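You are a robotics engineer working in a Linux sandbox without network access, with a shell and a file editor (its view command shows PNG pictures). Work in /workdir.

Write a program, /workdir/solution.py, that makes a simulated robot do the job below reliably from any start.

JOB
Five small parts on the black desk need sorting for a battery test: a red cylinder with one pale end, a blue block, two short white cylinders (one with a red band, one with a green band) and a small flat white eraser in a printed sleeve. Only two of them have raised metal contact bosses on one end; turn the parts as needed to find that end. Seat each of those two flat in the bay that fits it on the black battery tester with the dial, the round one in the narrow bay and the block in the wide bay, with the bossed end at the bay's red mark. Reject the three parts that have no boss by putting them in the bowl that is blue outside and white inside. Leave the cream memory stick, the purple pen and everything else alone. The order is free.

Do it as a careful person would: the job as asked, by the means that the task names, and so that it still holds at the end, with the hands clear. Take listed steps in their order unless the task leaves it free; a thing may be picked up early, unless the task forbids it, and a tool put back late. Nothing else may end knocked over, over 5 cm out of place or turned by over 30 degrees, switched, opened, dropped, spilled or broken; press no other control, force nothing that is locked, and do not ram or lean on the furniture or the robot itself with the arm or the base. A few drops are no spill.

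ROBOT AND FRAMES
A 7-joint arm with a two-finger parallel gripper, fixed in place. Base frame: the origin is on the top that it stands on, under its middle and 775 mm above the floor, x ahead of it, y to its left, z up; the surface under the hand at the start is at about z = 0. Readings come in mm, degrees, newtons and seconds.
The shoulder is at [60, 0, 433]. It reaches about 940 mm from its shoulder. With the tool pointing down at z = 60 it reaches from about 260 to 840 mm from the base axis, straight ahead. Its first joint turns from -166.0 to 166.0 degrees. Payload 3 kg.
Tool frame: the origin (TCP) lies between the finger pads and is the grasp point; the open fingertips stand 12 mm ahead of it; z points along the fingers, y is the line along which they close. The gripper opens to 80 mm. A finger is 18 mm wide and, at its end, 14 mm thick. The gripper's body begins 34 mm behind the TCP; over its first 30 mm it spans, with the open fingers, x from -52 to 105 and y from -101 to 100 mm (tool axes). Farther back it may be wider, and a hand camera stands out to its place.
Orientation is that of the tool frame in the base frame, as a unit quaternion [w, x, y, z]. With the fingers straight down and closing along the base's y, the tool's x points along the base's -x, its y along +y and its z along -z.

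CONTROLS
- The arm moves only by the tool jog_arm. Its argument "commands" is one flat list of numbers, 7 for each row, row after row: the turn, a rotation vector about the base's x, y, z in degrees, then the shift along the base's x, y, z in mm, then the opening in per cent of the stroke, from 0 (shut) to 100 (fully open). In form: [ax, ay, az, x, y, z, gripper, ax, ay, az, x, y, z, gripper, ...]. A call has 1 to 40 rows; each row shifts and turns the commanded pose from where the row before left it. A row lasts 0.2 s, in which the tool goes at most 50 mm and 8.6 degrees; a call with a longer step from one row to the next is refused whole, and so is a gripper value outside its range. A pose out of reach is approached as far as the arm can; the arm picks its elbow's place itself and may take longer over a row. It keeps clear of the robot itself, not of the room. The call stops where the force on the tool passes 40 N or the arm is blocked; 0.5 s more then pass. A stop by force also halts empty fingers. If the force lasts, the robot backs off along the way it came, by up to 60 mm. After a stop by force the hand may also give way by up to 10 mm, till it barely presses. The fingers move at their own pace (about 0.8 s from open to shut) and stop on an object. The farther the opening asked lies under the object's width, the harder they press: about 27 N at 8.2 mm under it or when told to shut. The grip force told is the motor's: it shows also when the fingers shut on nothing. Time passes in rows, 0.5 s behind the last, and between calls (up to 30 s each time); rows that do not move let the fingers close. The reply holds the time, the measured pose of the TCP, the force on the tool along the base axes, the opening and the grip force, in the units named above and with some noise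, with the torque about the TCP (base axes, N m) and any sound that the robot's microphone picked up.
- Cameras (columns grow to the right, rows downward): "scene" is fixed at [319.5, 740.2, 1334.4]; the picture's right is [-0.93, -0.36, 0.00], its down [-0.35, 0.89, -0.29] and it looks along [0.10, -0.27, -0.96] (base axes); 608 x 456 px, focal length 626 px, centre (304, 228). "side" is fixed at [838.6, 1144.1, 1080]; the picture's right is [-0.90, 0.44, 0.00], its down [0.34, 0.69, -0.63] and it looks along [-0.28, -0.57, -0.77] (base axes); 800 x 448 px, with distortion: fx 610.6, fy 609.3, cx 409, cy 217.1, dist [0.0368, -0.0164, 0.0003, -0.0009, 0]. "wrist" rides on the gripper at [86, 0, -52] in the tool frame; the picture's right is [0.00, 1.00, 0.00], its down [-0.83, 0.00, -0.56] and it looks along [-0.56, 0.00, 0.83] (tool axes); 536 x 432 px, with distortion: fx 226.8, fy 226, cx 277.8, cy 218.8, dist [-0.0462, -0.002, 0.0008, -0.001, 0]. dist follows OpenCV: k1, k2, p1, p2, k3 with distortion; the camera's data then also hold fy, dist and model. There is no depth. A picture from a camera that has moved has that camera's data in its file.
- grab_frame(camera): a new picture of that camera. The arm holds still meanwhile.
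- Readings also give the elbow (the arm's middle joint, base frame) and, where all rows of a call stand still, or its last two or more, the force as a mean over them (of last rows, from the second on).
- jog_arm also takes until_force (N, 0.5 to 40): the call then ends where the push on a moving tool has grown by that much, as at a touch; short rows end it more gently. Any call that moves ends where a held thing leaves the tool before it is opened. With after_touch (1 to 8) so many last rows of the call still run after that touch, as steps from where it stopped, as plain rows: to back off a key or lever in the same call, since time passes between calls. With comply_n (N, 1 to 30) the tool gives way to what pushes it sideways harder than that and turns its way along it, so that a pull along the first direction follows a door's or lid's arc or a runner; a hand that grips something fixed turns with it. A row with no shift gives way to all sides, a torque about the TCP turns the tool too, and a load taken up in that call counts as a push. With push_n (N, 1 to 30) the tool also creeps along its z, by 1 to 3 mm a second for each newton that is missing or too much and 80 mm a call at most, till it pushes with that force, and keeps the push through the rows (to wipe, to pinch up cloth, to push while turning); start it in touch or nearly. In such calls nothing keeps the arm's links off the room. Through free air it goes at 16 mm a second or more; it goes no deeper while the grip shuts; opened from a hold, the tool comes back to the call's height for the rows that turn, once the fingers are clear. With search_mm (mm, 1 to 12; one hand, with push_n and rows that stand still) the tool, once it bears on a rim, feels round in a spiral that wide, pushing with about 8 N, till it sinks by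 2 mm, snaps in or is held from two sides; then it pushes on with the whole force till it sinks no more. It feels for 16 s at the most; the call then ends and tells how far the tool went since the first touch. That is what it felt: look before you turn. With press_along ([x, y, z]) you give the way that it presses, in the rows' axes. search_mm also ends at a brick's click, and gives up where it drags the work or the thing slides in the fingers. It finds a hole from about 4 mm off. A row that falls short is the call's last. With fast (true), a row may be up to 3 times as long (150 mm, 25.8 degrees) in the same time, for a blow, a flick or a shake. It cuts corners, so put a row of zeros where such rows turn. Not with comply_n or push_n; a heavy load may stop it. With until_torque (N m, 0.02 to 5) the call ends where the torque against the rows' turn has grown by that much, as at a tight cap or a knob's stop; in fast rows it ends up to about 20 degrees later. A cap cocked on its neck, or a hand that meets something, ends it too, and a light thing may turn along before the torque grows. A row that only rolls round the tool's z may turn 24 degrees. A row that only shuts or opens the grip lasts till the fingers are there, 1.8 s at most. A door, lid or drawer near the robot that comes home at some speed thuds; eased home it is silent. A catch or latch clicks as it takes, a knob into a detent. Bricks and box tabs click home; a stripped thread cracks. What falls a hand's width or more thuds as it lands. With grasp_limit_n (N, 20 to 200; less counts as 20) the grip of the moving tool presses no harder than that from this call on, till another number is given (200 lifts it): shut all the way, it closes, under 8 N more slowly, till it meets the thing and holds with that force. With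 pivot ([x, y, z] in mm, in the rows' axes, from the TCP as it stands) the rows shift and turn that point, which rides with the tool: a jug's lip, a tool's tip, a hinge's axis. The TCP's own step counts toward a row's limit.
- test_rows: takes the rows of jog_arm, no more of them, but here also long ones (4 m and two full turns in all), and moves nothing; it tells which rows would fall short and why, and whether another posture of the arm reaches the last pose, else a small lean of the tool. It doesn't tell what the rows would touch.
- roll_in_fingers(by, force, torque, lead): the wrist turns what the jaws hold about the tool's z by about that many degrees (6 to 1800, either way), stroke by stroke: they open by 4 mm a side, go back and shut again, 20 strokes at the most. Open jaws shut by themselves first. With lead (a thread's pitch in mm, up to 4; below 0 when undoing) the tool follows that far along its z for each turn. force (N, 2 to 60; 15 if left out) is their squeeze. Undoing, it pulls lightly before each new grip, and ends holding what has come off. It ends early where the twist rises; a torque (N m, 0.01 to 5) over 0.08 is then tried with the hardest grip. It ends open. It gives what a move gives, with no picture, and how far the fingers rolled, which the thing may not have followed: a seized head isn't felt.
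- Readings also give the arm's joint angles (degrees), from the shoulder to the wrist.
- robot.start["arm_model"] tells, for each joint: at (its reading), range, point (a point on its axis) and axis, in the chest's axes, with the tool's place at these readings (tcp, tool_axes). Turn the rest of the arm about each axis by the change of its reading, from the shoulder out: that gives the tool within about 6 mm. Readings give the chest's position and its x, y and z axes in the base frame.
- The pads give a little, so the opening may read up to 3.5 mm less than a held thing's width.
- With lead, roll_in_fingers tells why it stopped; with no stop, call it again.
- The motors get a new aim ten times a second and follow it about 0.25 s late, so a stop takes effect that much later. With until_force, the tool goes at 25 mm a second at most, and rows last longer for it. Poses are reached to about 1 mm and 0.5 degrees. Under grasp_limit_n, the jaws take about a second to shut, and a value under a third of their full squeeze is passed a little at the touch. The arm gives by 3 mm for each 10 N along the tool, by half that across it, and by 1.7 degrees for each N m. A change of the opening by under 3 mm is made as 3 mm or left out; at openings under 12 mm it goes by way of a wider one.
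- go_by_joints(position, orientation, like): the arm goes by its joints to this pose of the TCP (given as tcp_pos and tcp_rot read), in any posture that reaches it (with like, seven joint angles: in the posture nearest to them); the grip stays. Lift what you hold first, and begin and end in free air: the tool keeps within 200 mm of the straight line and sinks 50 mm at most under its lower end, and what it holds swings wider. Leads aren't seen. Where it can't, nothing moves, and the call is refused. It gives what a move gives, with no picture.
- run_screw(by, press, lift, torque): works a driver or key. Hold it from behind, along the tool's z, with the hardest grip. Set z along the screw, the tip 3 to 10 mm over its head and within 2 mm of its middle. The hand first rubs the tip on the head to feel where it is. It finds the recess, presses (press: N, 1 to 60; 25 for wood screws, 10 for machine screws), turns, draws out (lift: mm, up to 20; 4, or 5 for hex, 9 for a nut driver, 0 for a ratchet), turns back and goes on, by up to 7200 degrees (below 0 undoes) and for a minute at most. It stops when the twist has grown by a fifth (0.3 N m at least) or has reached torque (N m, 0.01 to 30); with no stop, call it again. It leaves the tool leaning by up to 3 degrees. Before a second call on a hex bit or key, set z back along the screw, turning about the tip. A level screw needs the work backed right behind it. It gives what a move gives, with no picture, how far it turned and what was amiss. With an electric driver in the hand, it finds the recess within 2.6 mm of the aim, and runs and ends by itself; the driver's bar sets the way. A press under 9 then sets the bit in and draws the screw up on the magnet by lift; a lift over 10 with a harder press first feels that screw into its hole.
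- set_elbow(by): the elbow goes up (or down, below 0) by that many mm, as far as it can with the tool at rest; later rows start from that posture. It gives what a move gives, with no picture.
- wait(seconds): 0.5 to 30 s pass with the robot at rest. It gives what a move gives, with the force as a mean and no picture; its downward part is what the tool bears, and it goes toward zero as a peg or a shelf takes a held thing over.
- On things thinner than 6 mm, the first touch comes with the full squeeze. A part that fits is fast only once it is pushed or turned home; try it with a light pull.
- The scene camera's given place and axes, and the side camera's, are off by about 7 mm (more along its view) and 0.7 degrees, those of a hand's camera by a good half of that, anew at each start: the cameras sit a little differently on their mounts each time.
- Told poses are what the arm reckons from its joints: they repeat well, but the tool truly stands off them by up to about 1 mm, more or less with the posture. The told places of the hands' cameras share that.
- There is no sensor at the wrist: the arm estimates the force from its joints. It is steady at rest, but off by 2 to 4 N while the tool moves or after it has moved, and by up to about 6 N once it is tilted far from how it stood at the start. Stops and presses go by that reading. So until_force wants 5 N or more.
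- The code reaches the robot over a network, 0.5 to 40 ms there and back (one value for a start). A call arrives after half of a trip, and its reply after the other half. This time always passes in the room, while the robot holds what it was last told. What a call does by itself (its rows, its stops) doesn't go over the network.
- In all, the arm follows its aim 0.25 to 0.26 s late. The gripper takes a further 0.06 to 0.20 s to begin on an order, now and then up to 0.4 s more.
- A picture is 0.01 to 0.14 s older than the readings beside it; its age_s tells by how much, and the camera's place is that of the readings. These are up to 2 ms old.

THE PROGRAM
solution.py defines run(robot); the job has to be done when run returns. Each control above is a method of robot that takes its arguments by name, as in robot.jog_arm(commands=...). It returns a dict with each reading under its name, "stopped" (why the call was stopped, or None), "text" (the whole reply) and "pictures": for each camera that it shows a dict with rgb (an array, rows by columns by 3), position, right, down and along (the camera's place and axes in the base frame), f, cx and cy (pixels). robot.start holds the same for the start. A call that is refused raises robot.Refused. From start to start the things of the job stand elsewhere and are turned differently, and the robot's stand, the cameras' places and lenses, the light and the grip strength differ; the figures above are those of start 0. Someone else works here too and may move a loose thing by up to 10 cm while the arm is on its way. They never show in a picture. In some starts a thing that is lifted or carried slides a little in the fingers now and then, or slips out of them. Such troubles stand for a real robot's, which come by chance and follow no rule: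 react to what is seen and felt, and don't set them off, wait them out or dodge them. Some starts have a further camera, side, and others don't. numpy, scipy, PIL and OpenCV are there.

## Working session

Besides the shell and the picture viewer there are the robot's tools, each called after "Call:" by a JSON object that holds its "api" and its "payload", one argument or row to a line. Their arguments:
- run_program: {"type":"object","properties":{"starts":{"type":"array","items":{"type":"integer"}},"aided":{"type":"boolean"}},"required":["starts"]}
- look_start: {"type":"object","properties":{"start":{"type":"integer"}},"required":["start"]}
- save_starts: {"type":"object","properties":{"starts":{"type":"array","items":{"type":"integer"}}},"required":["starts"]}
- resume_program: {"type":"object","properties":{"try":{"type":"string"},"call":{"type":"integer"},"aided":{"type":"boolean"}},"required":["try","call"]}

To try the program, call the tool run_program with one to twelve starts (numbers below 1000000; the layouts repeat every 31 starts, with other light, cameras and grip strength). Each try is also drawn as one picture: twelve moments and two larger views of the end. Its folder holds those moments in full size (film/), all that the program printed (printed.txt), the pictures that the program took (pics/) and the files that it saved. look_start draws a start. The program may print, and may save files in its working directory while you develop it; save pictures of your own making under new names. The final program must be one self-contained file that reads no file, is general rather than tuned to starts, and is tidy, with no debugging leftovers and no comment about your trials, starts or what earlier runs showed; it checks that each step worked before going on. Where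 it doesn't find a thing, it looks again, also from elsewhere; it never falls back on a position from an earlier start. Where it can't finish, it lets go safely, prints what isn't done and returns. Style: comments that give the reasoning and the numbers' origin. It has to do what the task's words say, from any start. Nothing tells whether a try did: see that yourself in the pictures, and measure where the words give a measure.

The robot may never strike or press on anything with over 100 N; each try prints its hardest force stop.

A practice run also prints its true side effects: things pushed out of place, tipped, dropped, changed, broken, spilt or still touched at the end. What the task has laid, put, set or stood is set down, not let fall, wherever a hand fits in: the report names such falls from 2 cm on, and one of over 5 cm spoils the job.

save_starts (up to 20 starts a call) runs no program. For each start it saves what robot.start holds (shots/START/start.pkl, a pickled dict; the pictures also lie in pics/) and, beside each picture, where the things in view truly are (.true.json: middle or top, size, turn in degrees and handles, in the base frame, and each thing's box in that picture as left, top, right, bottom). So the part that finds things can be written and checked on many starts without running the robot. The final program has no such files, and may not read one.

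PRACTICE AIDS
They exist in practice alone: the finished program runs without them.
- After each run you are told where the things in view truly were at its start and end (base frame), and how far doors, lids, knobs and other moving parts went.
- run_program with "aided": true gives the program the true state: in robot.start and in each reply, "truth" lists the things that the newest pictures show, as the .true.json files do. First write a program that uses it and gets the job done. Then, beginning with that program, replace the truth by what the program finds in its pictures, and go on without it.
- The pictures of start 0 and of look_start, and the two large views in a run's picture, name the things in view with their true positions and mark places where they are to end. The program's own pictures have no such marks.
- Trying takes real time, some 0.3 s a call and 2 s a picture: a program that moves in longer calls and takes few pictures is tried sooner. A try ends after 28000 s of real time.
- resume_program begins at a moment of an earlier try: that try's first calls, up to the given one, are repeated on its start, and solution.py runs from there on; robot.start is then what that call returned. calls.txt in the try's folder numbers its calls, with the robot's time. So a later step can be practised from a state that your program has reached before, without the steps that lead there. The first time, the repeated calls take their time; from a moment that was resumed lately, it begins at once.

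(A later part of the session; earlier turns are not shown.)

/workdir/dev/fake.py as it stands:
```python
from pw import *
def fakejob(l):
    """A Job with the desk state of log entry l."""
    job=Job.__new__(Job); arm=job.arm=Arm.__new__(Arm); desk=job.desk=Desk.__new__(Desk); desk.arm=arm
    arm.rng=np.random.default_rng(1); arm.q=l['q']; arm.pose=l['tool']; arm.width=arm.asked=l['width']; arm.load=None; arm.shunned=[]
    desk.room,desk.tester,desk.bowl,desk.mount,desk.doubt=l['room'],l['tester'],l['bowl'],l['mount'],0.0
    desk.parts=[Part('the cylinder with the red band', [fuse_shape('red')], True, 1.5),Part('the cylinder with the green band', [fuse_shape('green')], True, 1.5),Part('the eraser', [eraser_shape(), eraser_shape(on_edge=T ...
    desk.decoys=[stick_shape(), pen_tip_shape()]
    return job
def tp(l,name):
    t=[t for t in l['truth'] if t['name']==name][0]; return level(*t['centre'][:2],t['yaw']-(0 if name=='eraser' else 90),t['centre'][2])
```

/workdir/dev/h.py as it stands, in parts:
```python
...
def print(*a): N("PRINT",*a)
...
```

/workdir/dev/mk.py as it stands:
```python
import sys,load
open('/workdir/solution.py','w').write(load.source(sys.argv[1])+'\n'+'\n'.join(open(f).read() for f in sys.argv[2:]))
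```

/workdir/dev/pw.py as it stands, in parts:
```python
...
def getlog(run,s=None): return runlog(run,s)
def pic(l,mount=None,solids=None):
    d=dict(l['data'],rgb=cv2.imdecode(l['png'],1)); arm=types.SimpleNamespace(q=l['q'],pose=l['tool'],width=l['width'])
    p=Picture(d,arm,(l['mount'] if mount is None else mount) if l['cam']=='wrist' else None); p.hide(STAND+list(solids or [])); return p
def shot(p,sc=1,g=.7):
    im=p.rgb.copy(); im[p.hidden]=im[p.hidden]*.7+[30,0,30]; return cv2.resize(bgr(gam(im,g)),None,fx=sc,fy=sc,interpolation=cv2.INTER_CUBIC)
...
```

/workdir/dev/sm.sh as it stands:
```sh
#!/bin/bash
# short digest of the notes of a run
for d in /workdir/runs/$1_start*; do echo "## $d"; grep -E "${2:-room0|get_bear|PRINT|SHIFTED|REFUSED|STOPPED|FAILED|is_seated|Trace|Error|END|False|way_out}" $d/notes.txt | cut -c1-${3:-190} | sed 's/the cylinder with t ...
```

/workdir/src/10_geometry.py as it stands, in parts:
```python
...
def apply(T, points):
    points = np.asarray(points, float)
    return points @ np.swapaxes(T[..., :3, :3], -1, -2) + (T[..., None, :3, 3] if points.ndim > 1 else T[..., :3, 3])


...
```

Call:
{"api": "run_program", "payload": {
  "starts": [2]
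}}

```text
start 2: the program ran to its end; ended at 235 s after 141 calls; force stops 0; side effects: none; picture: runs/022_start2/film.png
truly, at the start (base frame, mm): aa cell middle [353.0, -314.0, 7.0], turned -65.0 degrees; tester cell bay top [231.0, -222.0, 37.0], turned 135.0 degrees; nine volt battery middle [251.0, -354.0, 9.0], turned -25.0 degrees; tester nine volt bay top [180.0, -171.0, 37.0], turned 135.0 degrees; cartridge fuse middle [325.0, -383.0, 5.0], turned 135.0 degrees; cereal bowl middle [445.0, -417.0, 34.0], turned 135.0 degrees; cartridge fuse middle [340.0, -230.0, 5.0], turned 155.0 degrees; eraser middle [21.0, -367.0, 4.0], turned -174.0 degrees
truly, at the end (base frame, mm): aa cell middle [229.0, -223.0, 46.0], turned 135.0 degrees; tester cell bay top [231.0, -222.0, 37.0], turned 135.0 degrees; nine volt battery middle [180.0, -171.0, 48.0], turned 138.0 degrees; tester nine volt bay top [180.0, -171.0, 37.0], turned 135.0 degrees; cartridge fuse middle [445.0, -412.0, 13.0], turned 126.0 degrees; cereal bowl middle [445.0, -417.0, 34.0], turned 135.0 degrees; cartridge fuse middle [439.0, -395.0, 13.0], turned 103.0 degrees; eraser middle [447.0, -407.0, 21.0], turned -113.0 degrees; headphones middle [497.0, -624.0, 44.0], turned 87.0 degrees; pen middle [248.0, -441.0, 5.0], turned 141.0 degrees; middle desk drawer middle [408.0, -463.0, -89.0], slid to 0.0 (shut 0.0, open 312.0); white charging cord middle [246.0, -521.0, 2.0]; sticky note middle [185.0, -552.0, 62.0], turned 135.0 degrees; battery tester middle [184.0, -212.0, 23.0], turned 135.0 degrees; sticky note middle [306.0, -672.0, 62.0], turned 135.0 degrees
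truly, parts that move: computer power button slides from 0 (shut) to 3 (open) mm: -0 at the start, -0 to -0 on the way, -0 at the end; battery tester button slides from 0 (shut) to 3 (open) mm: -0 at the start, -0 to -0 on the way, -0 at the end; camera record button slides from 0 (shut) to 3 (open) mm: -0 at the start, -0 to -0 on the way, -0 at the end; battery tester needle turns from 0 (shut) to 76 (open) degrees: -0 at the start, -0 to -0 on the way, -0 at the end; middle desk drawer slides from 0 (shut) to 312 (open) mm: 0 at the start, 0 to 0 on the way, 0 at the end; piano a sharp one key slides from 0 (shut) to 9 (open) mm: -0 at the start, -0 to -0 on the way, -0 at the end; piano c sharp two key slides from 0 (shut) to 9 (open) mm: -0 at the start, -0 to -0 on the way, -0 at the end; right desk drawer slides from 0 (shut) to 312 (open) mm: 0 at the start, 0 to 0 on the way, 0 at the end
```

```bash
cd /workdir/dev; cp ../solution.py clean_022.py; python3 mk.py 99 h.py
```

```text
(no output)
```

Call:
{"api": "run_program", "payload": {
  "starts": [12,14,18,20,24,28,29,1],
  "aided": true
}}

```text
start 12: the program ran to its end; ended at 604 s after 280 calls; force stops 0; side effects: none; picture: runs/023_start12/film.png
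truly, at the start (base frame, mm): aa cell middle [314.0, 353.0, 7.0], turned 25.0 degrees; tester cell bay top [222.0, 231.0, 37.0], turned -135.0 degrees; nine volt battery middle [354.0, 252.0, 9.0], turned 65.0 degrees; tester nine volt bay top [171.0, 180.0, 37.0], turned -135.0 degrees; cartridge fuse middle [382.0, 325.0, 5.0], turned -135.0 degrees; cereal bowl middle [417.0, 446.0, 34.0], turned -135.0 degrees; cartridge fuse middle [230.0, 340.0, 5.0], turned -115.0 degrees; eraser middle [426.0, -6.0, 4.0], turned 4.0 degrees; computer power button middle [390.0, 6.0, 239.0], slid to -0.0 (shut 0.0, open 3.0); sticky note middle [484.0, 118.0, 70.0], turned -135.0 degrees; sticky note middle [552.0, 185.0, 62.0], turned -135.0 degrees; sticky note middle [428.0, 62.0, 69.0], turned -135.0 degrees; pen middle [441.0, 248.0, 5.0], turned -129.0 degrees; white charging cord middle [521.0, 247.0, 2.0]; sticky note middle [672.0, 306.0, 62.0], turned -135.0 degrees; battery tester button middle [215.0, 113.0, 38.0], slid to -0.0 (shut 0.0, open 3.0)
truly, at the end (base frame, mm): aa cell middle [223.0, 228.0, 46.0], turned -134.0 degrees; tester cell bay top [222.0, 231.0, 37.0], turned -135.0 degrees; nine volt battery middle [172.0, 180.0, 48.0], turned -136.0 degrees; tester nine volt bay top [171.0, 180.0, 37.0], turned -135.0 degrees; cartridge fuse middle [399.0, 431.0, 13.0], turned 34.0 degrees; cereal bowl middle [417.0, 446.0, 34.0], turned -135.0 degrees; cartridge fuse middle [417.0, 446.0, 13.0], turned 25.0 degrees; eraser middle [426.0, -6.0, 4.0], turned 4.0 degrees; pen middle [441.0, 248.0, 5.0], turned -129.0 degrees; sticky note middle [552.0, 185.0, 62.0], turned -135.0 degrees; sticky note middle [484.0, 118.0, 70.0], turned -135.0 degrees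; white charging cord middle [521.0, 247.0, 2.0]; sticky note middle [672.0, 306.0, 62.0], turned -135.0 degrees; sticky note middle [428.0, 62.0, 69.0], turned -135.0 degrees; battery tester middle [212.0, 184.0, 23.0], turned -135.0 degrees; headphones middle [624.0, 497.0, 44.0], turned 177.0 degrees
truly, parts that move: computer power button slides from 0 (shut) to 3 (open) mm: -0 at the start, -0 to -0 on the way, -0 at the end; battery tester button slides from 0 (shut) to 3 (open) mm: -0 at the start, -0 to -0 on the way, -0 at the end; camera record button slides from 0 (shut) to 3 (open) mm: -0 at the start, -0 to -0 on the way, -0 at the end; battery tester needle turns from 0 (shut) to 76 (open) degrees: -0 at the start, -0 to -0 on the way, -0 at the end; middle desk drawer slides from 0 (shut) to 312 (open) mm: 0 at the start, 0 to 0 on the way, 0 at the end; piano a sharp one key slides from 0 (shut) to 9 (open) mm: -0 at the start, -0 to -0 on the way, -0 at the end; piano c sharp two key slides from 0 (shut) to 9 (open) mm: -0 at the start, -0 to -0 on the way, -0 at the end; piano d sharp two key slides from 0 (shut) to 9 (open) mm: -0 at the start, -0 to -0 on the way, -0 at the end

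start 14: the program ran to its end; ended at 364 s after 204 calls; force stops 0; side effects: none; picture: runs/023_start14/film.png
truly, at the start (base frame, mm): aa cell middle [472.0, 27.0, 7.0], turned -20.0 degrees; tester cell bay top [320.0, 6.0, 37.0], turned 180.0 degrees; nine volt battery middle [428.0, -73.0, 9.0], turned 20.0 degrees; tester nine volt bay top [248.0, 6.0, 37.0], turned 180.0 degrees; cartridge fuse middle [500.0, -41.0, 5.0], turned 180.0 degrees; cereal bowl middle [610.0, 20.0, 34.0], turned 180.0 degrees; cartridge fuse middle [404.0, 78.0, 5.0], turned -160.0 degrees; eraser middle [250.0, -160.0, 4.0], turned -157.0 degrees; pen middle [487.0, -137.0, 5.0], turned -174.0 degrees; battery tester middle [280.0, -20.0, 23.0], turned 180.0 degrees; white charging cord middle [543.0, -194.0, 2.0]; headphones middle [793.0, -91.0, 44.0], turned 132.0 degrees; middle desk drawer middle [616.0, -39.0, -89.0], slid to 0.0 (shut 0.0, open 312.0); sticky note middle [521.0, -260.0, 62.0], turned 180.0 degrees; sticky note middle [425.0, -260.0, 70.0], turned 180.0 degrees; battery tester button middle [232.0, -72.0, 38.0], slid to -0.0 (shut 0.0, open 3.0)
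truly, at the end (base frame, mm): aa cell middle [319.0, 6.0, 46.0], turned -180.0 degrees; tester cell bay top [318.0, 6.0, 37.0], turned -179.0 degrees; nine volt battery middle [247.0, 5.0, 48.0], turned -178.0 degrees; tester nine volt bay top [246.0, 6.0, 37.0], turned -179.0 degrees; cartridge fuse middle [621.0, 20.0, 13.0], turned 36.0 degrees; cereal bowl middle [610.0, 20.0, 34.0], turned 180.0 degrees; cartridge fuse middle [589.0, 18.0, 13.0], turned -7.0 degrees; eraser middle [606.0, 21.0, 18.0], turned -114.0 degrees; headphones middle [793.0, -91.0, 44.0], turned 132.0 degrees; pen middle [487.0, -137.0, 5.0], turned -174.0 degrees; middle desk drawer middle [616.0, -39.0, -89.0], slid to 0.0 (shut 0.0, open 312.0); white charging cord middle [543.0, -194.0, 2.0]; sticky note middle [691.0, -260.0, 62.0], turned 180.0 degrees; sticky note middle [521.0, -260.0, 62.0], turned 180.0 degrees; battery tester middle [279.0, -20.0, 23.0], turned -179.0 degrees; sticky note middle [425.0, -260.0, 70.0], turned 180.0 degrees
truly, parts that move: middle desk drawer slides from 0 (shut) to 312 (open) mm: 0 at the start, 0 to 0 on the way, 0 at the end; battery tester button slides from 0 (shut) to 3 (open) mm: -0 at the start, -0 to -0 on the way, -0 at the end; computer power button slides from 0 (shut) to 3 (open) mm: -0 at the start, -0 to -0 on the way, -0 at the end; camera record button slides from 0 (shut) to 3 (open) mm: -0 at the start, -0 to -0 on the way, -0 at the end; battery tester needle turns from 0 (shut) to 76 (open) degrees: -0 at the start, -0 to -0 on the way, -0 at the end; piano c sharp two key slides from 0 (shut) to 9 (open) mm: -0 at the start, -0 to -0 on the way, -0 at the end; piano d sharp two key slides from 0 (shut) to 9 (open)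 mm: -0 at the start, -0 to -0 on the way, -0 at the end; right desk drawer slides from 0 (shut) to 312 (open) mm: 0 at the start, 0 to 0 on the way, 0 at the end

start 18: the program ran to its end; ended at 275 s after 158 calls; force stops 0; side effects: none; picture: runs/023_start18/film.png
truly, at the start (base frame, mm): aa cell middle [314.0, 353.0, 7.0], turned 25.0 degrees; tester cell bay top [222.0, 231.0, 37.0], turned -135.0 degrees; nine volt battery middle [354.0, 251.0, 9.0], turned 65.0 degrees; tester nine volt bay top [171.0, 180.0, 37.0], turned -135.0 degrees; cartridge fuse middle [383.0, 325.0, 5.0], turned -135.0 degrees; cereal bowl middle [417.0, 445.0, 34.0], turned -135.0 degrees; cartridge fuse middle [230.0, 340.0, 5.0], turned -115.0 degrees; eraser middle [544.0, 81.0, 4.0], turned 68.0 degrees; pen middle [441.0, 248.0, 5.0], turned -129.0 degrees; sticky note middle [552.0, 185.0, 62.0], turned -135.0 degrees; sticky note middle [484.0, 117.0, 70.0], turned -135.0 degrees; white charging cord middle [521.0, 246.0, 2.0]; computer power button middle [390.0, 6.0, 239.0], slid to -0.0 (shut 0.0, open 3.0); sticky note middle [672.0, 306.0, 62.0], turned -135.0 degrees; battery tester needle middle [266.0, 174.0, 37.0], turned to -0.0 degrees (shut 0.0, open 76.0); sticky note middle [428.0, 62.0, 69.0], turned -135.0 degrees
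truly, at the end (base frame, mm): aa cell middle [222.0, 227.0, 46.0], turned -134.0 degrees; tester cell bay top [222.0, 231.0, 37.0], turned -135.0 degrees; nine volt battery middle [172.0, 181.0, 48.0], turned -135.0 degrees; tester nine volt bay top [171.0, 180.0, 37.0], turned -135.0 degrees; cartridge fuse middle [431.0, 440.0, 13.0], turned -118.0 degrees; cereal bowl middle [417.0, 445.0, 34.0], turned -135.0 degrees; cartridge fuse middle [429.0, 464.0, 13.0], turned 58.0 degrees; eraser middle [411.0, 439.0, 18.0], turned -148.0 degrees; pen middle [441.0, 248.0, 5.0], turned -129.0 degrees; headphones middle [624.0, 497.0, 44.0], turned 177.0 degrees; white charging cord middle [521.0, 246.0, 2.0]; middle desk drawer middle [463.0, 408.0, -89.0], slid to 0.0 (shut 0.0, open 312.0); battery tester middle [212.0, 184.0, 23.0], turned -135.0 degrees; sticky note middle [552.0, 185.0, 62.0], turned -135.0 degrees; sticky note middle [484.0, 117.0, 70.0], turned -135.0 degrees; sticky note middle [672.0, 306.0, 62.0], turned -135.0 degrees
truly, parts that move: computer power button slides from 0 (shut) to 3 (open) mm: -0 at the start, -0 to -0 on the way, -0 at the end; battery tester needle turns from 0 (shut) to 76 (open) degrees: -0 at the start, -0 to -0 on the way, -0 at the end; battery tester button slides from 0 (shut) to 3 (open) mm: -0 at the start, -0 to -0 on the way, -0 at the end; camera record button slides from 0 (shut) to 3 (open) mm: -0 at the start, -0 to -0 on the way, -0 at the end; middle desk drawer slides from 0 (shut) to 312 (open) mm: 0 at the start, 0 to 0 on the way, 0 at the end; interface line input button slides from 0 (shut) to 3 (open) mm: -0 at the start, -0 to -0 on the way, -0 at the end; interface mute button slides from 0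 (shut) to 3 (open) mm: -0 at the start, -0 to -0 on the way, -0 at the end; interface piano input button slides from 0 (shut) to 3 (open) mm: -0 at the start, -0 to -0 on the way, -0 at the end

start 20: the program ran to its end; ended at 319 s after 168 calls; force stops 1, the hardest at 40 N; side effects: none; picture: runs/023_start20/film.png
truly, at the start (base frame, mm): aa cell middle [314.0, 353.0, 7.0], turned 25.0 degrees; tester cell bay top [222.0, 231.0, 37.0], turned -135.0 degrees; nine volt battery middle [354.0, 252.0, 9.0], turned 65.0 degrees; tester nine volt bay top [171.0, 180.0, 37.0], turned -135.0 degrees; cartridge fuse middle [382.0, 325.0, 5.0], turned -135.0 degrees; cereal bowl middle [417.0, 446.0, 34.0], turned -135.0 degrees; cartridge fuse middle [230.0, 340.0, 5.0], turned -115.0 degrees; eraser middle [520.0, 45.0, 4.0], turned -99.0 degrees; computer power button middle [390.0, 6.0, 239.0], slid to -0.0 (shut 0.0, open 3.0); sticky note middle [552.0, 185.0, 62.0], turned -135.0 degrees; sticky note middle [484.0, 118.0, 70.0], turned -135.0 degrees; sticky note middle [428.0, 62.0, 69.0], turned -135.0 degrees; sticky note middle [672.0, 306.0, 62.0], turned -135.0 degrees
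truly, at the end (base frame, mm): aa cell middle [222.0, 227.0, 46.0], turned -134.0 degrees; tester cell bay top [222.0, 231.0, 37.0], turned -135.0 degrees; nine volt battery middle [172.0, 181.0, 48.0], turned -135.0 degrees; tester nine volt bay top [171.0, 180.0, 37.0], turned -135.0 degrees; cartridge fuse middle [402.0, 426.0, 13.0], turned 52.0 degrees; cereal bowl middle [417.0, 446.0, 34.0], turned -135.0 degrees; cartridge fuse middle [424.0, 443.0, 13.0], turned 16.0 degrees; eraser middle [413.0, 446.0, 18.0], turned 1.0 degrees; headphones middle [624.0, 497.0, 44.0], turned 177.0 degrees; pen middle [441.0, 248.0, 5.0], turned -129.0 degrees; white charging cord middle [521.0, 247.0, 2.0]; middle desk drawer middle [463.0, 409.0, -89.0], slid to 0.0 (shut 0.0, open 312.0); sticky note middle [552.0, 185.0, 62.0], turned -135.0 degrees; battery tester middle [212.0, 184.0, 23.0], turned -135.0 degrees; sticky note middle [672.0, 306.0, 62.0], turned -135.0 degrees
truly, parts that move: computer power button slides from 0 (shut) to 3 (open) mm: -0 at the start, -0 to -0 on the way, -0 at the end; battery tester button slides from 0 (shut) to 3 (open) mm: -0 at the start, -0 to -0 on the way, -0 at the end; battery tester needle turns from 0 (shut) to 76 (open) degrees: -0 at the start, -0 to -0 on the way, -0 at the end; camera record button slides from 0 (shut) to 3 (open) mm: -0 at the start, -0 to -0 on the way, -0 at the end; middle desk drawer slides from 0 (shut) to 312 (open) mm: 0 at the start, 0 to 0 on the way, 0 at the end; right desk drawer slides from 0 (shut) to 312 (open) mm: 0 at the start, 0 to 0 on the way, 0 at the end

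start 24: the program ran to its end; ended at 254 s after 140 calls; force stops 0; side effects: none; picture: runs/023_start24/film.png
truly, at the start (base frame, mm): aa cell middle [314.0, 353.0, 7.0], turned 25.0 degrees; tester cell bay top [222.0, 231.0, 37.0], turned -135.0 degrees; nine volt battery middle [354.0, 252.0, 9.0], turned 65.0 degrees; tester nine volt bay top [171.0, 180.0, 37.0], turned -135.0 degrees; cartridge fuse middle [382.0, 325.0, 5.0], turned -135.0 degrees; cereal bowl middle [417.0, 446.0, 34.0], turned -135.0 degrees; cartridge fuse middle [230.0, 340.0, 5.0], turned -115.0 degrees; eraser middle [262.0, 272.0, 4.0], turned 145.0 degrees; battery tester middle [212.0, 184.0, 23.0], turned -135.0 degrees; piano a sharp one key middle [-16.0, 658.0, 18.0], slid to -0.0 (shut 0.0, open 9.0); piano tone knob middle [-224.0, 581.0, 65.0], turned to 135.0 degrees (shut 0.0, open 270.0); piano c sharp two key middle [-57.0, 651.0, 18.0], slid to -0.0 (shut 0.0, open 9.0); piano d sharp two key middle [-84.0, 646.0, 18.0], slid to -0.0 (shut 0.0, open 9.0); battery tester button middle [215.0, 113.0, 38.0], slid to -0.0 (shut 0.0, open 3.0); piano f sharp two key middle [-126.0, 639.0, 18.0], slid to -0.0 (shut 0.0, open 9.0); piano g sharp two key middle [-152.0, 634.0, 18.0], slid to -0.0 (shut 0.0, open 9.0)
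truly, at the end (base frame, mm): aa cell middle [223.0, 229.0, 46.0], turned -132.0 degrees; tester cell bay top [222.0, 231.0, 37.0], turned -135.0 degrees; nine volt battery middle [172.0, 181.0, 48.0], turned -135.0 degrees; tester nine volt bay top [171.0, 180.0, 37.0], turned -135.0 degrees; cartridge fuse middle [422.0, 453.0, 13.0], turned -75.0 degrees; cereal bowl middle [417.0, 446.0, 34.0], turned -135.0 degrees; cartridge fuse middle [433.0, 437.0, 18.0], turned 12.0 degrees; eraser middle [408.0, 431.0, 15.0], turned 158.0 degrees; headphones middle [624.0, 497.0, 44.0], turned 177.0 degrees; pen middle [441.0, 248.0, 5.0], turned -129.0 degrees; middle desk drawer middle [463.0, 409.0, -89.0], slid to 0.0 (shut 0.0, open 312.0); white charging cord middle [521.0, 247.0, 2.0]; sticky note middle [672.0, 306.0, 62.0], turned -135.0 degrees; sticky note middle [552.0, 185.0, 62.0], turned -135.0 degrees; battery tester middle [212.0, 184.0, 23.0], turned -135.0 degrees; sticky note middle [484.0, 118.0, 70.0], turned -135.0 degrees
truly, parts that move: piano a sharp one key slides from 0 (shut) to 9 (open) mm: -0 at the start, -0 to -0 on the way, -0 at the end; piano tone knob turns from 0 (shut) to 270 (open) degrees: 135 at the start, 135 to 135 on the way, 135 at the end; piano c sharp two key slides from 0 (shut) to 9 (open) mm: -0 at the start, -0 to -0 on the way, -0 at the end; piano d sharp two key slides from 0 (shut) to 9 (open) mm: -0 at the start, -0 to -0 on the way, -0 at the end; battery tester button slides from 0 (shut) to 3 (open) mm: -0 at the start, -0 to -0 on the way, -0 at the end; piano f sharp two key slides from 0 (shut) to 9 (open) mm: -0 at the start, -0 to -0 on the way, -0 at the end; piano g sharp two key slides from 0 (shut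) to 9 (open) mm: -0 at the start, -0 to -0 on the way, -0 at the end; battery tester needle turns from 0 (shut) to 76 (open) degrees: -0 at the start, -0 to -0 on the way, -0 at the end

start 28: the program ran to its end; ended at 581 s after 268 calls; force stops 0; side effects: none; picture: runs/023_start28/film.png
truly, at the start (base frame, mm): aa cell middle [314.0, 353.0, 7.0], turned 25.0 degrees; tester cell bay top [222.0, 231.0, 37.0], turned -135.0 degrees; nine volt battery middle [354.0, 252.0, 9.0], turned 65.0 degrees; tester nine volt bay top [171.0, 180.0, 37.0], turned -135.0 degrees; cartridge fuse middle [382.0, 325.0, 5.0], turned -135.0 degrees; cereal bowl middle [417.0, 446.0, 34.0], turned -135.0 degrees; cartridge fuse middle [230.0, 340.0, 5.0], turned -115.0 degrees; eraser middle [425.0, -2.0, 4.0], turned -104.0 degrees; battery tester middle [212.0, 184.0, 23.0], turned -135.0 degrees; battery tester button middle [215.0, 113.0, 38.0], slid to -0.0 (shut 0.0, open 3.0); pen middle [441.0, 248.0, 5.0], turned -129.0 degrees; computer power button middle [390.0, 6.0, 239.0], slid to -0.0 (shut 0.0, open 3.0)
truly, at the end (base frame, mm): aa cell middle [222.0, 227.0, 46.0], turned -134.0 degrees; tester cell bay top [222.0, 231.0, 37.0], turned -135.0 degrees; nine volt battery middle [172.0, 180.0, 48.0], turned -135.0 degrees; tester nine volt bay top [171.0, 180.0, 37.0], turned -135.0 degrees; cartridge fuse middle [403.0, 461.0, 13.0], turned 153.0 degrees; cereal bowl middle [417.0, 446.0, 34.0], turned -135.0 degrees; cartridge fuse middle [429.0, 425.0, 13.0], turned 121.0 degrees; eraser middle [425.0, -2.0, 4.0], turned -104.0 degrees; pen middle [441.0, 248.0, 5.0], turned -129.0 degrees; sticky note middle [552.0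, 185.0, 62.0], turned -135.0 degrees; sticky note middle [484.0, 118.0, 70.0], turned -135.0 degrees; white charging cord middle [521.0, 247.0, 2.0]; battery tester middle [212.0, 184.0, 23.0], turned -135.0 degrees; sticky note middle [672.0, 306.0, 62.0], turned -135.0 degrees; sticky note middle [428.0, 62.0, 69.0], turned -135.0 degrees; headphones middle [624.0, 497.0, 44.0], turned 177.0 degrees
truly, parts that move: battery tester button slides from 0 (shut) to 3 (open) mm: -0 at the start, -0 to -0 on the way, -0 at the end; computer power button slides from 0 (shut) to 3 (open) mm: -0 at the start, -0 to -0 on the way, -0 at the end; camera record button slides from 0 (shut) to 3 (open) mm: -0 at the start, -0 to -0 on the way, -0 at the end; battery tester needle turns from 0 (shut) to 76 (open) degrees: -0 at the start, -0 to -0 on the way, -0 at the end; middle desk drawer slides from 0 (shut) to 312 (open) mm: 0 at the start, 0 to 0 on the way, 0 at the end; interface line input button slides from 0 (shut) to 3 (open) mm: -0 at the start, -0 to -0 on the way, -0 at the end; right desk drawer slides from 0 (shut) to 312 (open) mm: 0 at the start, 0 to 0 on the way, 0 at the end

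start 29: the program ran to its end; ended at 329 s after 180 calls; force stops 0; side effects: none; picture: runs/023_start29/film.png
truly, at the start (base frame, mm): aa cell middle [472.0, 27.0, 7.0], turned -20.0 degrees; tester cell bay top [320.0, 6.0, 37.0], turned 180.0 degrees; nine volt battery middle [428.0, -73.0, 9.0], turned 20.0 degrees; tester nine volt bay top [248.0, 6.0, 37.0], turned 180.0 degrees; cartridge fuse middle [500.0, -41.0, 5.0], turned 180.0 degrees; cereal bowl middle [610.0, 20.0, 34.0], turned 180.0 degrees; cartridge fuse middle [404.0, 78.0, 5.0], turned -160.0 degrees; eraser middle [336.0, -217.0, 4.0], turned -65.0 degrees; headphones middle [793.0, -90.0, 44.0], turned 132.0 degrees; sticky note middle [692.0, -259.0, 62.0], turned 180.0 degrees; sticky note middle [794.0, -259.0, 62.0], turned 180.0 degrees; sticky note middle [876.0, -259.0, 77.0], turned 180.0 degrees; sticky note middle [521.0, -259.0, 62.0], turned 180.0 degrees; white charging cord middle [543.0, -194.0, 2.0]; pen middle [487.0, -137.0, 5.0], turned -174.0 degrees; interface line input button middle [993.0, -74.0, 67.0], slid to -0.0 (shut 0.0, open 3.0)
truly, at the end (base frame, mm): aa cell middle [322.0, 5.0, 46.0], turned 180.0 degrees; tester cell bay top [320.0, 6.0, 37.0], turned 180.0 degrees; nine volt battery middle [249.0, 5.0, 48.0], turned -180.0 degrees; tester nine volt bay top [248.0, 6.0, 37.0], turned 180.0 degrees; cartridge fuse middle [630.0, 23.0, 13.0], turned 31.0 degrees; cereal bowl middle [610.0, 20.0, 34.0], turned -180.0 degrees; cartridge fuse middle [587.0, 25.0, 13.0], turned 175.0 degrees; eraser middle [618.0, 11.0, 17.0], turned -149.0 degrees; headphones middle [793.0, -90.0, 44.0], turned 132.0 degrees; pen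 middle [487.0, -137.0, 5.0], turned -174.0 degrees; white charging cord middle [543.0, -194.0, 2.0]; sticky note middle [692.0, -259.0, 62.0], turned 180.0 degrees; middle desk drawer middle [616.0, -38.0, -89.0], slid to 0.0 (shut 0.0, open 312.0); sticky note middle [521.0, -259.0, 62.0], turned 180.0 degrees; sticky note middle [425.0, -259.0, 70.0], turned 180.0 degrees; sticky note middle [794.0, -259.0, 62.0], turned 180.0 degrees
truly, parts that move: interface line input button slides from 0 (shut) to 3 (open) mm: -0 at the start, -0 to -0 on the way, -0 at the end; middle desk drawer slides from 0 (shut) to 312 (open) mm: 0 at the start, 0 to 0 on the way, 0 at the end; battery tester button slides from 0 (shut) to 3 (open) mm: -0 at the start, -0 to -0 on the way, -0 at the end; battery tester needle turns from 0 (shut) to 76 (open) degrees: -0 at the start, -0 to -0 on the way, -0 at the end; right desk drawer slides from 0 (shut) to 312 (open) mm: 0 at the start, 0 to 0 on the way, 0 at the end; camera record button slides from 0 (shut) to 3 (open) mm: -0 at the start, -0 to -0 on the way, -0 at the end

start 1: the program ran to its end; ended at 284 s after 162 calls; force stops 0; side effects: none; picture: runs/023_start1/film.png
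truly, at the start (base frame, mm): aa cell middle [353.0, -314.0, 7.0], turned -65.0 degrees; tester cell bay top [231.0, -222.0, 37.0], turned 135.0 degrees; nine volt battery middle [251.0, -354.0, 9.0], turned -25.0 degrees; tester nine volt bay top [180.0, -171.0, 37.0], turned 135.0 degrees; cartridge fuse middle [325.0, -383.0, 5.0], turned 135.0 degrees; cereal bowl middle [445.0, -417.0, 34.0], turned 135.0 degrees; cartridge fuse middle [340.0, -230.0, 5.0], turned 155.0 degrees; eraser middle [86.0, -347.0, 4.0], turned 173.0 degrees
truly, at the end (base frame, mm): aa cell middle [229.0, -223.0, 46.0], turned 135.0 degrees; tester cell bay top [231.0, -222.0, 37.0], turned 135.0 degrees; nine volt battery middle [180.0, -173.0, 48.0], turned 135.0 degrees; tester nine volt bay top [180.0, -171.0, 37.0], turned 135.0 degrees; cartridge fuse middle [423.0, -414.0, 13.0], turned -2.0 degrees; cereal bowl middle [445.0, -417.0, 34.0], turned 135.0 degrees; cartridge fuse middle [470.0, -422.0, 13.0], turned 170.0 degrees; eraser middle [443.0, -418.0, 16.0], turned 161.0 degrees; pen middle [248.0, -441.0, 5.0], turned 141.0 degrees; white charging cord middle [246.0, -521.0, 2.0]; middle desk drawer middle [408.0, -463.0, -89.0], slid to 0.0 (shut 0.0, open 312.0); headphones middle [497.0, -624.0, 44.0], turned 87.0 degrees; sticky note middle [185.0, -552.0, 62.0], turned 135.0 degrees; battery tester middle [184.0, -212.0, 23.0], turned 135.0 degrees; sticky note middle [117.0, -484.0, 70.0], turned 135.0 degrees; sticky note middle [306.0, -672.0, 62.0], turned 135.0 degrees
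truly, parts that move: computer power button slides from 0 (shut) to 3 (open) mm: -0 at the start, -0 to -0 on the way, -0 at the end; battery tester button slides from 0 (shut) to 3 (open) mm: -0 at the start, -0 to -0 on the way, -0 at the end; camera record button slides from 0 (shut) to 3 (open) mm: -0 at the start, -0 to -0 on the way, -0 at the end; battery tester needle turns from 0 (shut) to 76 (open) degrees: -0 at the start, -0 to -0 on the way, -0 at the end; right desk drawer slides from 0 (shut) to 312 (open) mm: 0 at the start, 0 to 0 on the way, 0 at the end; middle desk drawer slides from 0 (shut) to 312 (open) mm: 0 at the start, 0 to 0 on the way, 0 at the end; piano a sharp one key slides from 0 (shut) to 9 (open) mm: -0 at the start, -0 to -0 on the way, -0 at the end
```

```bash
cd /workdir/dev; ./sm.sh 023
```

```text
## /workdir/runs/023_start1
[0|0s] room0 [-0.7  3. ] -0.0deg
[16|23s] get_bearings room [-2.1  0.5] -0.2deg doubt 0.0 tester [-0.1 -0.1] 0.1deg leads [1, 1, 1, 1, 1]
[95|164s] REFUSED go_by_joints it found no way there; nothing [-31.5  33.9 -11.5 141.9 110.7  17.1 -27.3] [ -18.8   40.1   -4.6  138.8  105.9  -15.4 -156.8] 12.8 40.0
[95|164s] REFUSED go_by_joints it found no way there; nothing [-31.5  33.9 -11.5 141.9 110.7  17.1 -27.3] [ -26.8   38.1    0.4  138.8  113.2  -16.1 -127. ] 12.8 40.0
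[96|174s] REFUSED go_by_joints it found no way there; nothing [-27.7  38.3  -7.8 135.5 100.9   1.9 -69.6] [ -28.1   44.9    1.   131.3   96.1  -19.4 -130.9] 12.8 40.0
[95|174s] go FAILED
[95|174s] PRINT Trouble with the red cylinder: no clear way was found.
[127|231s] is_seated True ends [-2.   0.3  1.1 -2.   0.4  1. ] true (([-2.1,  0.6,  7. ]), 0, 90, [39.0, 53.0])
[152|274s] is_seated True ends [-0.6 -1.5  0.3 -0.6 -1.5  0.2] true (([-1.4, -1.4,  9. ]), 0, 90, [39.0, 56.0])
[156|280s] is_seated True ends [-2.2  0.3  0.7 -2.2  0.7  1. ] true (([-2.1,  0.6,  7. ]), 0, 90, [39.0, 53.0])
[159|284s] END cpu 110
## /workdir/runs/023_start12
[0|0s] room0 [-3. -2.] -1.0deg
[14|18s] get_bearings room [-0.  -1.5] 0.1deg doubt 0.0 tester [ 0.7 -0.4] 0.3deg leads [1, 1, 0, 2, 1]
[84|168s] PRINT Trouble with the eraser: it is not where it was.
[84|168s] way_out [-0.2 32.6]
[97|198s] STOPPED jog_arm stopped in row 6: the force on the tool  [2.4, -1.0, 1.5] [429.2, -13.4, 27.1]
[98|199s] PRINT Trouble with the eraser: the fingers came down on something.
[98|199s] way_out [-4.4 30.4]
[111|232s] SHIFTED memory stick [392.0, -42.0, 7.0] [392.0, -40.0, 7.0] -115.0 -115.0
[111|232s] STOPPED jog_arm stopped in row 6: the force on the tool  [2.9, 0.1, 2.5] [429.0, -13.8, 27.1]
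[112|233s] PRINT Trouble with the eraser: the fingers came down on something.
[112|233s] way_out [-7.  29.6]
[147|297s] is_seated True ends [-2.8  0.7  1.9 -2.8  1.8  1.4] true (([-2.8,  1.4,  7. ]), 1, 90, [37.0, 55.0])
[171|346s] is_seated True ends [ 0.1 -0.9  1.3  0.1 -1.5  0.2] true (([-0.7, -0.6,  9. ]), -1, 90, [39.0, 56.0])
[192|395s] STOPPED jog_arm stopped in row 6: the force on the tool  [1.6, -1.6, 1.3] [428.2, -14.2, 27.0]
[193|396s] PRINT Trouble with the eraser: the fingers came down on something.
[205|427s] SHIFTED memory stick [392.0, -40.0, 7.0] [392.0, -38.0, 7.0] -115.0 -115.0
[205|427s] STOPPED jog_arm stopped in row 5: the force on the tool  [3.5, -1.2, 1.2] [427.9, -13.8, 27.0]
[206|428s] PRINT Trouble with the eraser: the fingers came down on something.
[218|461s] STOPPED jog_arm stopped in row 6: the force on the tool  [1.9, -0.9, 2.0] [428.5, -13.0, 27.0]
[219|462s] PRINT Trouble with the eraser: the fingers came down on something.
[230|480s] is_seated True ends [-2.9  0.5  2.5 -2.9  1.6  2. ] true (([-2.8,  1.4,  7. ]), 1, 90, [37.0, 55.0])
[245|519s] STOPPED jog_arm stopped in row 6: the force on the tool  [2.5, -0.2, 2.4] [428.2, -13.5, 26.9]
[246|520s] PRINT Trouble with the eraser: the fingers came down on something.
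[259|555s] SHIFTED memory stick [392.0, -38.0, 7.0] [392.0, -36.0, 7.0] -115.0 -115.0
[259|555s] STOPPED jog_arm stopped in row 6: the force on the tool  [-0.1, -2.3, 1.4] [428.4, -12.9, 26.6]
[260|556s] PRINT Trouble with the eraser: the fingers came down on something.
[272|589s] STOPPED jog_arm stopped in row 6: the force on the tool  [0.9, -0.8, 0.5] [428.4, -13.5, 26.9]
[273|590s] PRINT Trouble with the eraser: the fingers came down on something.
[280|604s] PRINT Not done: the eraser is not known to be in the bowl.
[280|604s] END cpu 268
## /workdir/runs/023_start14
[0|0s] room0 [-3.3 -5.5] -0.4deg
[14|19s] get_bearings room [ 0.5 -4.1] -0.5deg doubt 0.0 tester [ 0.5 -0.1] -0.4deg leads [2, 1, 2, 1, 1]
[96|171s] REFUSED go_by_joints it found no way there; nothing [ 32.1  36.3 -16.4 140.3 114.8  11.7 -40.7] [  34.5   38.5   -3.1  141.5  105.1  -11.9 -136.4] 12.9 40.0
[96|171s] REFUSED go_by_joints it found no way there; nothing [ 32.1  36.3 -16.4 140.3 114.8  11.7 -40.7] [ 32.6  42.3 -21.9 144.3 112.7  -7.1 -82.9] 12.9 40.0
[96|171s] REFUSED go_by_joints it found no way there; nothing [ 32.1  36.3 -16.4 140.3 114.8  11.7 -40.7] [  26.6   37.8   -9.5  140.7  114.8   -3.2 -153.3] 12.9 40.0
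[95|171s] go FAILED
[95|171s] PRINT Trouble with the red cylinder: no clear way was found.
[113|214s] REFUSED go_by_joints it found no way there; nothing [ 32.7  36.1 -16.9 145.4 100.9   8.1 -67.2] [  36.1   36.8   -8.4  149.8   88.5   -7.6 -141. ] 12.5 40.0
[113|214s] REFUSED go_by_joints it found no way there; nothing [ 32.7  36.1 -16.9 145.4 100.9   8.1 -67.2] [  42.2   38.    -6.2  146.2   99.3  -17.7 -107.6] 12.5 40.0
[113|214s] REFUSED go_by_joints it found no way there; nothing [ 32.7  36.1 -16.9 145.4 100.9   8.1 -67.2] [  34.2   30.6   -1.3  150.6  101.5  -15.5 -142. ] 12.5 40.0
[112|214s] go FAILED
[112|214s] PRINT Trouble with the red cylinder: no clear way was found.
[142|272s] is_seated True ends [-1.   0.7  1.3 -1.   0.7  1.3] true (([0., 1., 7.]), 0, 90, [39.0, 54.0])
[159|304s] STOPPED jog_arm stopped in row 5: the force on the tool  [0.5, 0.3, 0.9] [252.7, 7.5, 65.9]
[166|315s] is_seated False ends [-0.3 -1.4  6.9 -0.8  0.1  0.1] true (([-2., -1., 12.]), 2, 99, [39.0, 63.0])
[170|320s] is_seated False ends [-0.1 -1.5  7.1 -0.6  0.3  0.2] true (([-2., -1., 12.]), 2, 99, [39.0, 63.0])
[177|332s] SHIFTED battery tester [280.0, -20.0, 23.0] [279.0, -20.0, 23.0] 180.0 -179.0
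[191|354s] is_seated True ends [-1.  -1.2  0.2 -1.  -0.4  0.3] true (([-0.4, -1. ,  9. ]), 1, 90, [39.0, 56.0])
[195|359s] is_seated True ends [-1.5 -0.4  1.6 -1.5 -0.4  1.3] true (([-0.6, -1. ,  7. ]), -1, 90, [39.0, 53.0])
[198|364s] END cpu 148
## /workdir/runs/023_start18
[0|0s] room0 [ 3.  -0.1] 0.0deg
[13|17s] get_bearings room [ 0.7 -1. ] -0.0deg doubt 0.0 tester [-0.4  0.1] -0.1deg leads [1, 1, 1, 1, 1]
[68|124s] STOPPED jog_arm stopped in row 6: the force on the tool  [2.0, -0.2, -2.0] [541.4, 57.9, 26.0]
[69|126s] PRINT Trouble with the eraser: the fingers came down on something.
[77|142s] STOPPED jog_arm stopped in row 9: the force on the tool  [0.3, -1.3, -0.6] [542.3, 68.0, 16.9]
[125|219s] is_seated True ends [-3.1  2.3  2.5 -3.1  2.5  2.1] true (([-2.8,  2.8,  7. ]), 1, 90, [39.0, 53.0])
[150|261s] is_seated True ends [ 0.2 -1.6  0.8  0.2 -1.7 -0.1] true (([ 0. , -1.4,  9. ]), 0, 90, [39.0, 56.0])
[155|269s] is_seated True ends [-3.2  1.9  2.5 -3.2  2.5  1.9] true (([-2.8,  2.8,  7. ]), 1, 90, [39.0, 53.0])
[158|275s] END cpu 105
## /workdir/runs/023_start20
[0|0s] room0 [-19.7   1.9] -1.5deg
[1|4s] way_out [ 2.4 30.7]
[17|23s] get_bearings room [-0.  -2.5] -0.6deg doubt 0.0 tester [-0.1  0.3] -0.4deg leads [1, 1, 0, 1, 1]
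[92|182s] STOPPED go_by_joints the force on the tool passed its limit a [2.1, -2.9, -2.5] [644.4, 176.0, 474.0]
[92|182s] way_out [-3.9 16.9]
[135|254s] is_seated True ends [-3.2  1.8  1.2 -3.2  2.4  1.2] true (([-2.8,  2.8,  7. ]), 1, 90, [39.0, 53.0])
[161|305s] is_seated True ends [ 0.3 -1.4 -0.1  0.3 -1.8 -0.2] true (([ 0. , -1.4,  9. ]), 0, 90, [39.0, 56.0])
[165|312s] is_seated True ends [-3.1  1.5  2.  -3.1  2.1  1.6] true (([-2.8,  2.8,  7. ]), 1, 90, [39.0, 53.0])
[168|318s] END cpu 136
## /workdir/runs/023_start24
[0|0s] room0 [ 2.3 -4.1] -0.4deg
[14|18s] get_bearings room [-1.3 -5.4] -0.4deg doubt 0.0 tester [0.2 0.5] -0.0deg leads [1, 1, 2, 1, 1]
[106|188s] is_seated True ends [-3.1 -0.6  2.  -3.1  1.5  1.7] true (([-2.1,  0.6,  7. ]), 3, 90, [37.0, 55.0])
[132|239s] is_seated True ends [ 0.  -1.9  1.   0.  -2.1  0.2] true (([ 0. , -1.4,  9. ]), 0, 90, [39.0, 56.0])
[136|247s] is_seated True ends [-3.1 -0.9  2.1 -3.2  1.4  2. ] true (([-2.1,  0.6,  7. ]), 3, 90, [37.0, 55.0])
[140|254s] END cpu 109
## /workdir/runs/023_start28
[0|0s] room0 [ 3.3 -1.3] -1.5deg
[13|16s] get_bearings room [-2.  -4.6] -0.4deg doubt 0.0 tester [0.4 0.4] -0.1deg leads [1, 1, 1, 2, 1]
[68|132s] PRINT Trouble with the eraser: it is not where it was.
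[76|149s] measure_on_desk False  clutter 110
[78|151s] measure_on_desk False  clutter 110
[94|192s] STOPPED jog_arm stopped in row 5: the force on the tool  [0.9, 0.4, 0.7] [427.1, -13.9, 26.9]
[95|194s] PRINT Trouble with the eraser: the fingers came down on something.
[106|223s] STOPPED jog_arm stopped in row 5: the force on the tool  [0.4, 0.4, 2.9] [427.9, -12.1, 27.9]
[107|224s] PRINT Trouble with the eraser: the fingers came down on something.
[138|275s] is_seated True ends [-2.8  1.5  1.6 -2.8  2.3  1. ] true (([-2.8,  2.8,  7. ]), 1, 90, [38.0, 53.0])
[166|321s] is_seated True ends [-0.5 -1.3  1.1 -0.5 -1.2  0.2] true (([-0.7, -0.6,  9. ]), 0, 90, [39.0, 56.0])
[184|368s] STOPPED jog_arm stopped in row 6: the force on the tool  [1.1, -0.4, 1.5] [427.8, -12.9, 27.2]
[185|369s] PRINT Trouble with the eraser: the fingers came down on something.
[195|402s] SHIFTED memory stick [392.0, -42.0, 7.0] [391.0, -40.0, 7.0] -115.0 -115.0
[195|402s] STOPPED jog_arm stopped in row 5: the force on the tool  [1.4, -0.9, 0.7] [427.1, -12.1, 27.9]
[196|403s] PRINT Trouble with the eraser: the fingers came down on something.
[207|435s] STOPPED jog_arm stopped in row 6: the force on the tool  [-0.6, 0.5, 1.7] [426.7, -14.3, 27.6]
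[208|436s] PRINT Trouble with the eraser: the fingers came down on something.
[218|452s] is_seated True ends [-3.5  0.9  1.5 -3.5  2.2  1.5] true (([-2.8,  2.8,  7. ]), 1, 90, [38.0, 53.0])
[234|495s] SHIFTED memory stick [391.0, -40.0, 7.0] [391.0, -38.0, 7.0] -115.0 -115.0
[234|495s] STOPPED jog_arm stopped in row 6: the force on the tool  [0.4, -0.3, 2.6] [426.7, -15.3, 27.7]
[235|496s] PRINT Trouble with the eraser: the fingers came down on something.
[247|531s] STOPPED jog_arm stopped in row 5: the force on the tool  [-0.1, -0.7, 0.5] [427.6, -13.0, 28.1]
[248|532s] PRINT Trouble with the eraser: the fingers came down on something.
[260|567s] STOPPED jog_arm stopped in row 5: the force on the tool  [-0.8, 0.3, 0.6] [426.7, -14.5, 27.6]
[261|568s] PRINT Trouble with the eraser: the fingers came down on something.
[268|581s] PRINT Not done: the eraser is not known to be in the bowl.
[268|581s] END cpu 262
## /workdir/runs/023_start29
[0|0s] room0 [-0.2 -0.7] -0.4deg
[14|19s] get_bearings room [-1.6 -5.5] -0.6deg doubt 0.0 tester [-0.8 -0.6] -0.2deg leads [1, 2, 2, 1, 1]
[53|93s] SHIFTED cereal bowl [610.0, 20.0, 34.0] [610.0, 20.0, 34.0] 180.0 -180.0
[94|167s] REFUSED go_by_joints it found no way there; nothing [ -7.4  37.3  12.3 133.9 125.    8.5  15.8] [  2.5  35.4   5.  142.4 106.1  -3.  -58.5] 12.2 40.0
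[96|177s] REFUSED go_by_joints it found no way there; nothing [  3.5  31.   17.8 146.5 101.3   1.  -39.9] [  11.    35.5   12.7  149.    83.3  -17.2 -120.9] 12.4 40.0
[96|177s] REFUSED go_by_joints it found no way there; nothing [  3.5  31.   17.8 146.5 101.3   1.  -39.9] [  15.6   34.9    0.2  151.3   71.   -10.4 -104.4] 12.4 40.0
[95|177s] go FAILED
[95|177s] PRINT Trouble with the red cylinder: no clear way was found.
[113|210s] REFUSED go_by_joints it found no way there; nothing [  5.1  36.7   3.8 134.8 121.4   8.5  24.7] [ 11.7  34.7   7.7 144.5  99.8  -6.2 -40.8] 12.6 40.0
[113|210s] REFUSED go_by_joints it found no way there; nothing [  5.1  36.7   3.8 134.8 121.4   8.5  24.7] [  3.7  37.4   5.2 142.3  85.9 -12.5 -20.3] 12.6 40.0
[113|210s] REFUSED go_by_joints it found no way there; nothing [  5.1  36.7   3.8 134.8 121.4   8.5  24.7] [  6.8  35.2  -4.9 145.8 101.6 -10.7 -10.4] 12.6 40.0
[112|210s] go FAILED
[112|210s] PRINT Trouble with the red cylinder: no clear way was found.
[142|271s] is_seated True ends [-1.4 -2.   2.1 -1.4 -2.4  1.6] true (([-1., -2.,  7.]), 0, 90, [36.0, 56.0])
[167|318s] is_seated True ends [-1.4 -1.1  0.3 -1.4 -0.9  0.4] true (([-1., -1.,  9.]), 0, 90, [39.0, 56.0])
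[171|324s] is_seated True ends [-1.6 -2.3  1.5 -1.6 -2.5  1.2] true (([-1., -2.,  7.]), 0, 90, [36.0, 56.0])
[174|329s] END cpu 135
```

```bash
cd /workdir/dev; grep -A16 "===== the eraser" ../runs/023_start12/notes.txt | head -34 | cut -c1-170; cat > t4.py <<'EOF'
from fake import *
G=getlog('023',12)
L=[l for l in G['log'] if l['part']=='the eraser']
print([(l['n'],l['call'],l['stack'][-3:-1]) for l in L[:8]])
ims=[]
for l in L[:6]:
    if l['cam']!='wrist': continue
    p=pic(l); ims.append(shot(p,1))
cv2.imwrite('o.png',np.vstack([np.hstack(ims[:2]),np.hstack(ims[2:4])]))
l=L[0]; print(apply(inv(l['room']),[(426,-6,4),(392,-42,7),(429,-13.4,27)]))
EOF
python3 t4.py
```

```text
[55|95s] ===== the eraser
[56|95s] scan #16 
[57|95s] scan #17 cylinder:1.82@-188,-38,7 cylinder:1.82@-188,-38,7 block:1.83@-145,62,8
[59|103s] scan #18 block:1.58@-147,54,8
[61|110s] scan #19 block:1.78@-147,54,8 cylinder:1.72@-190,-45,7
[63|118s] scan #20 block:1.71@-147,53,8
[69|134s] scan #21 eraser:1.85@-14,285,3
[76|146s] scan #22 eraser:1.85@-17,285,3
[76|146s] measure_on_desk True err [ 0.2  2.  -0.5] -0deg tilt 0 clutter 118
[84|168s] scan #23 
[84|168s] PRINT Trouble with the eraser: it is not where it was.
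[84|168s] ===== the eraser
[84|168s] way_out [-0.2 32.6]
[89|178s] scan #24 eraser:1.88@-16,286,3
[89|178s] measure_on_desk True err [-0.   0.8 -0.5] -0deg tilt 0 clutter 120
[94|195s] drift #25 moved 0.0 unseen 2 err [-0.   0.8 -0.5] -0deg tilt 0
[97|198s] STOPPED jog_arm stopped in row 6: the force on the tool  [2.4, -1.0, 1.5] [429.2, -13.4, 27.1]
[97|198s] jog missing 9.0
[98|199s] PRINT Trouble with the eraser: the fingers came down on something.
[98|199s] ===== the eraser
[98|199s] way_out [-4.4 30.4]
[102|207s] scan #26 eraser:1.89@-16,286,3
[102|207s] measure_on_desk True err [-0.4  0.5 -0.5] 0deg tilt 0 clutter 113
[108|228s] drift #27 moved 0.0 unseen 3 err [-0.4  0.5 -0.5] 0deg tilt 0
[111|232s] SHIFTED memory stick [392.0, -42.0, 7.0] [392.0, -40.0, 7.0] -115.0 -115.0
[111|232s] STOPPED jog_arm stopped in row 6: the force on the tool  [2.9, 0.1, 2.5] [429.0, -13.8, 27.1]
[111|232s] jog missing 9.5
[112|233s] PRINT Trouble with the eraser: the fingers came down on something.
[112|233s] ===== the red cylinder
[112|233s] way_out [-7.  29.6]
[122|252s] scan #28 block:1.82@-148,55,8 cylinder:1.77@-191,-45,7
[122|252s] measure_on_desk True err [-0.4 -0.4  0. ] 1deg tilt 90 clutter 0
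[128|271s] drift #29 moved 1.1 unseen 0 err [-0.4 -1.4 -0. ] 0deg tilt 90
[133|276s] pick x [-25.1   0.1] gap 25 width 12.5
[(16, 56, ['locate', 'sweep']), (17, 57, ['locate', 'sweep']), (18, 59, ['sweep', 'view']), (19, 61, ['sweep', 'view']), (20, 63, ['sweep', 'view']), (21, 69, ['sweep', 'view']), (22, 76, ['measure_on_desk', 'view']), (23, 84, ['pick', 'drift'])]
[[-16.24 287.36   4.  ]
 [ 33.26 288.69   7.  ]
 [-13.12 294.71  27.  ]]
```

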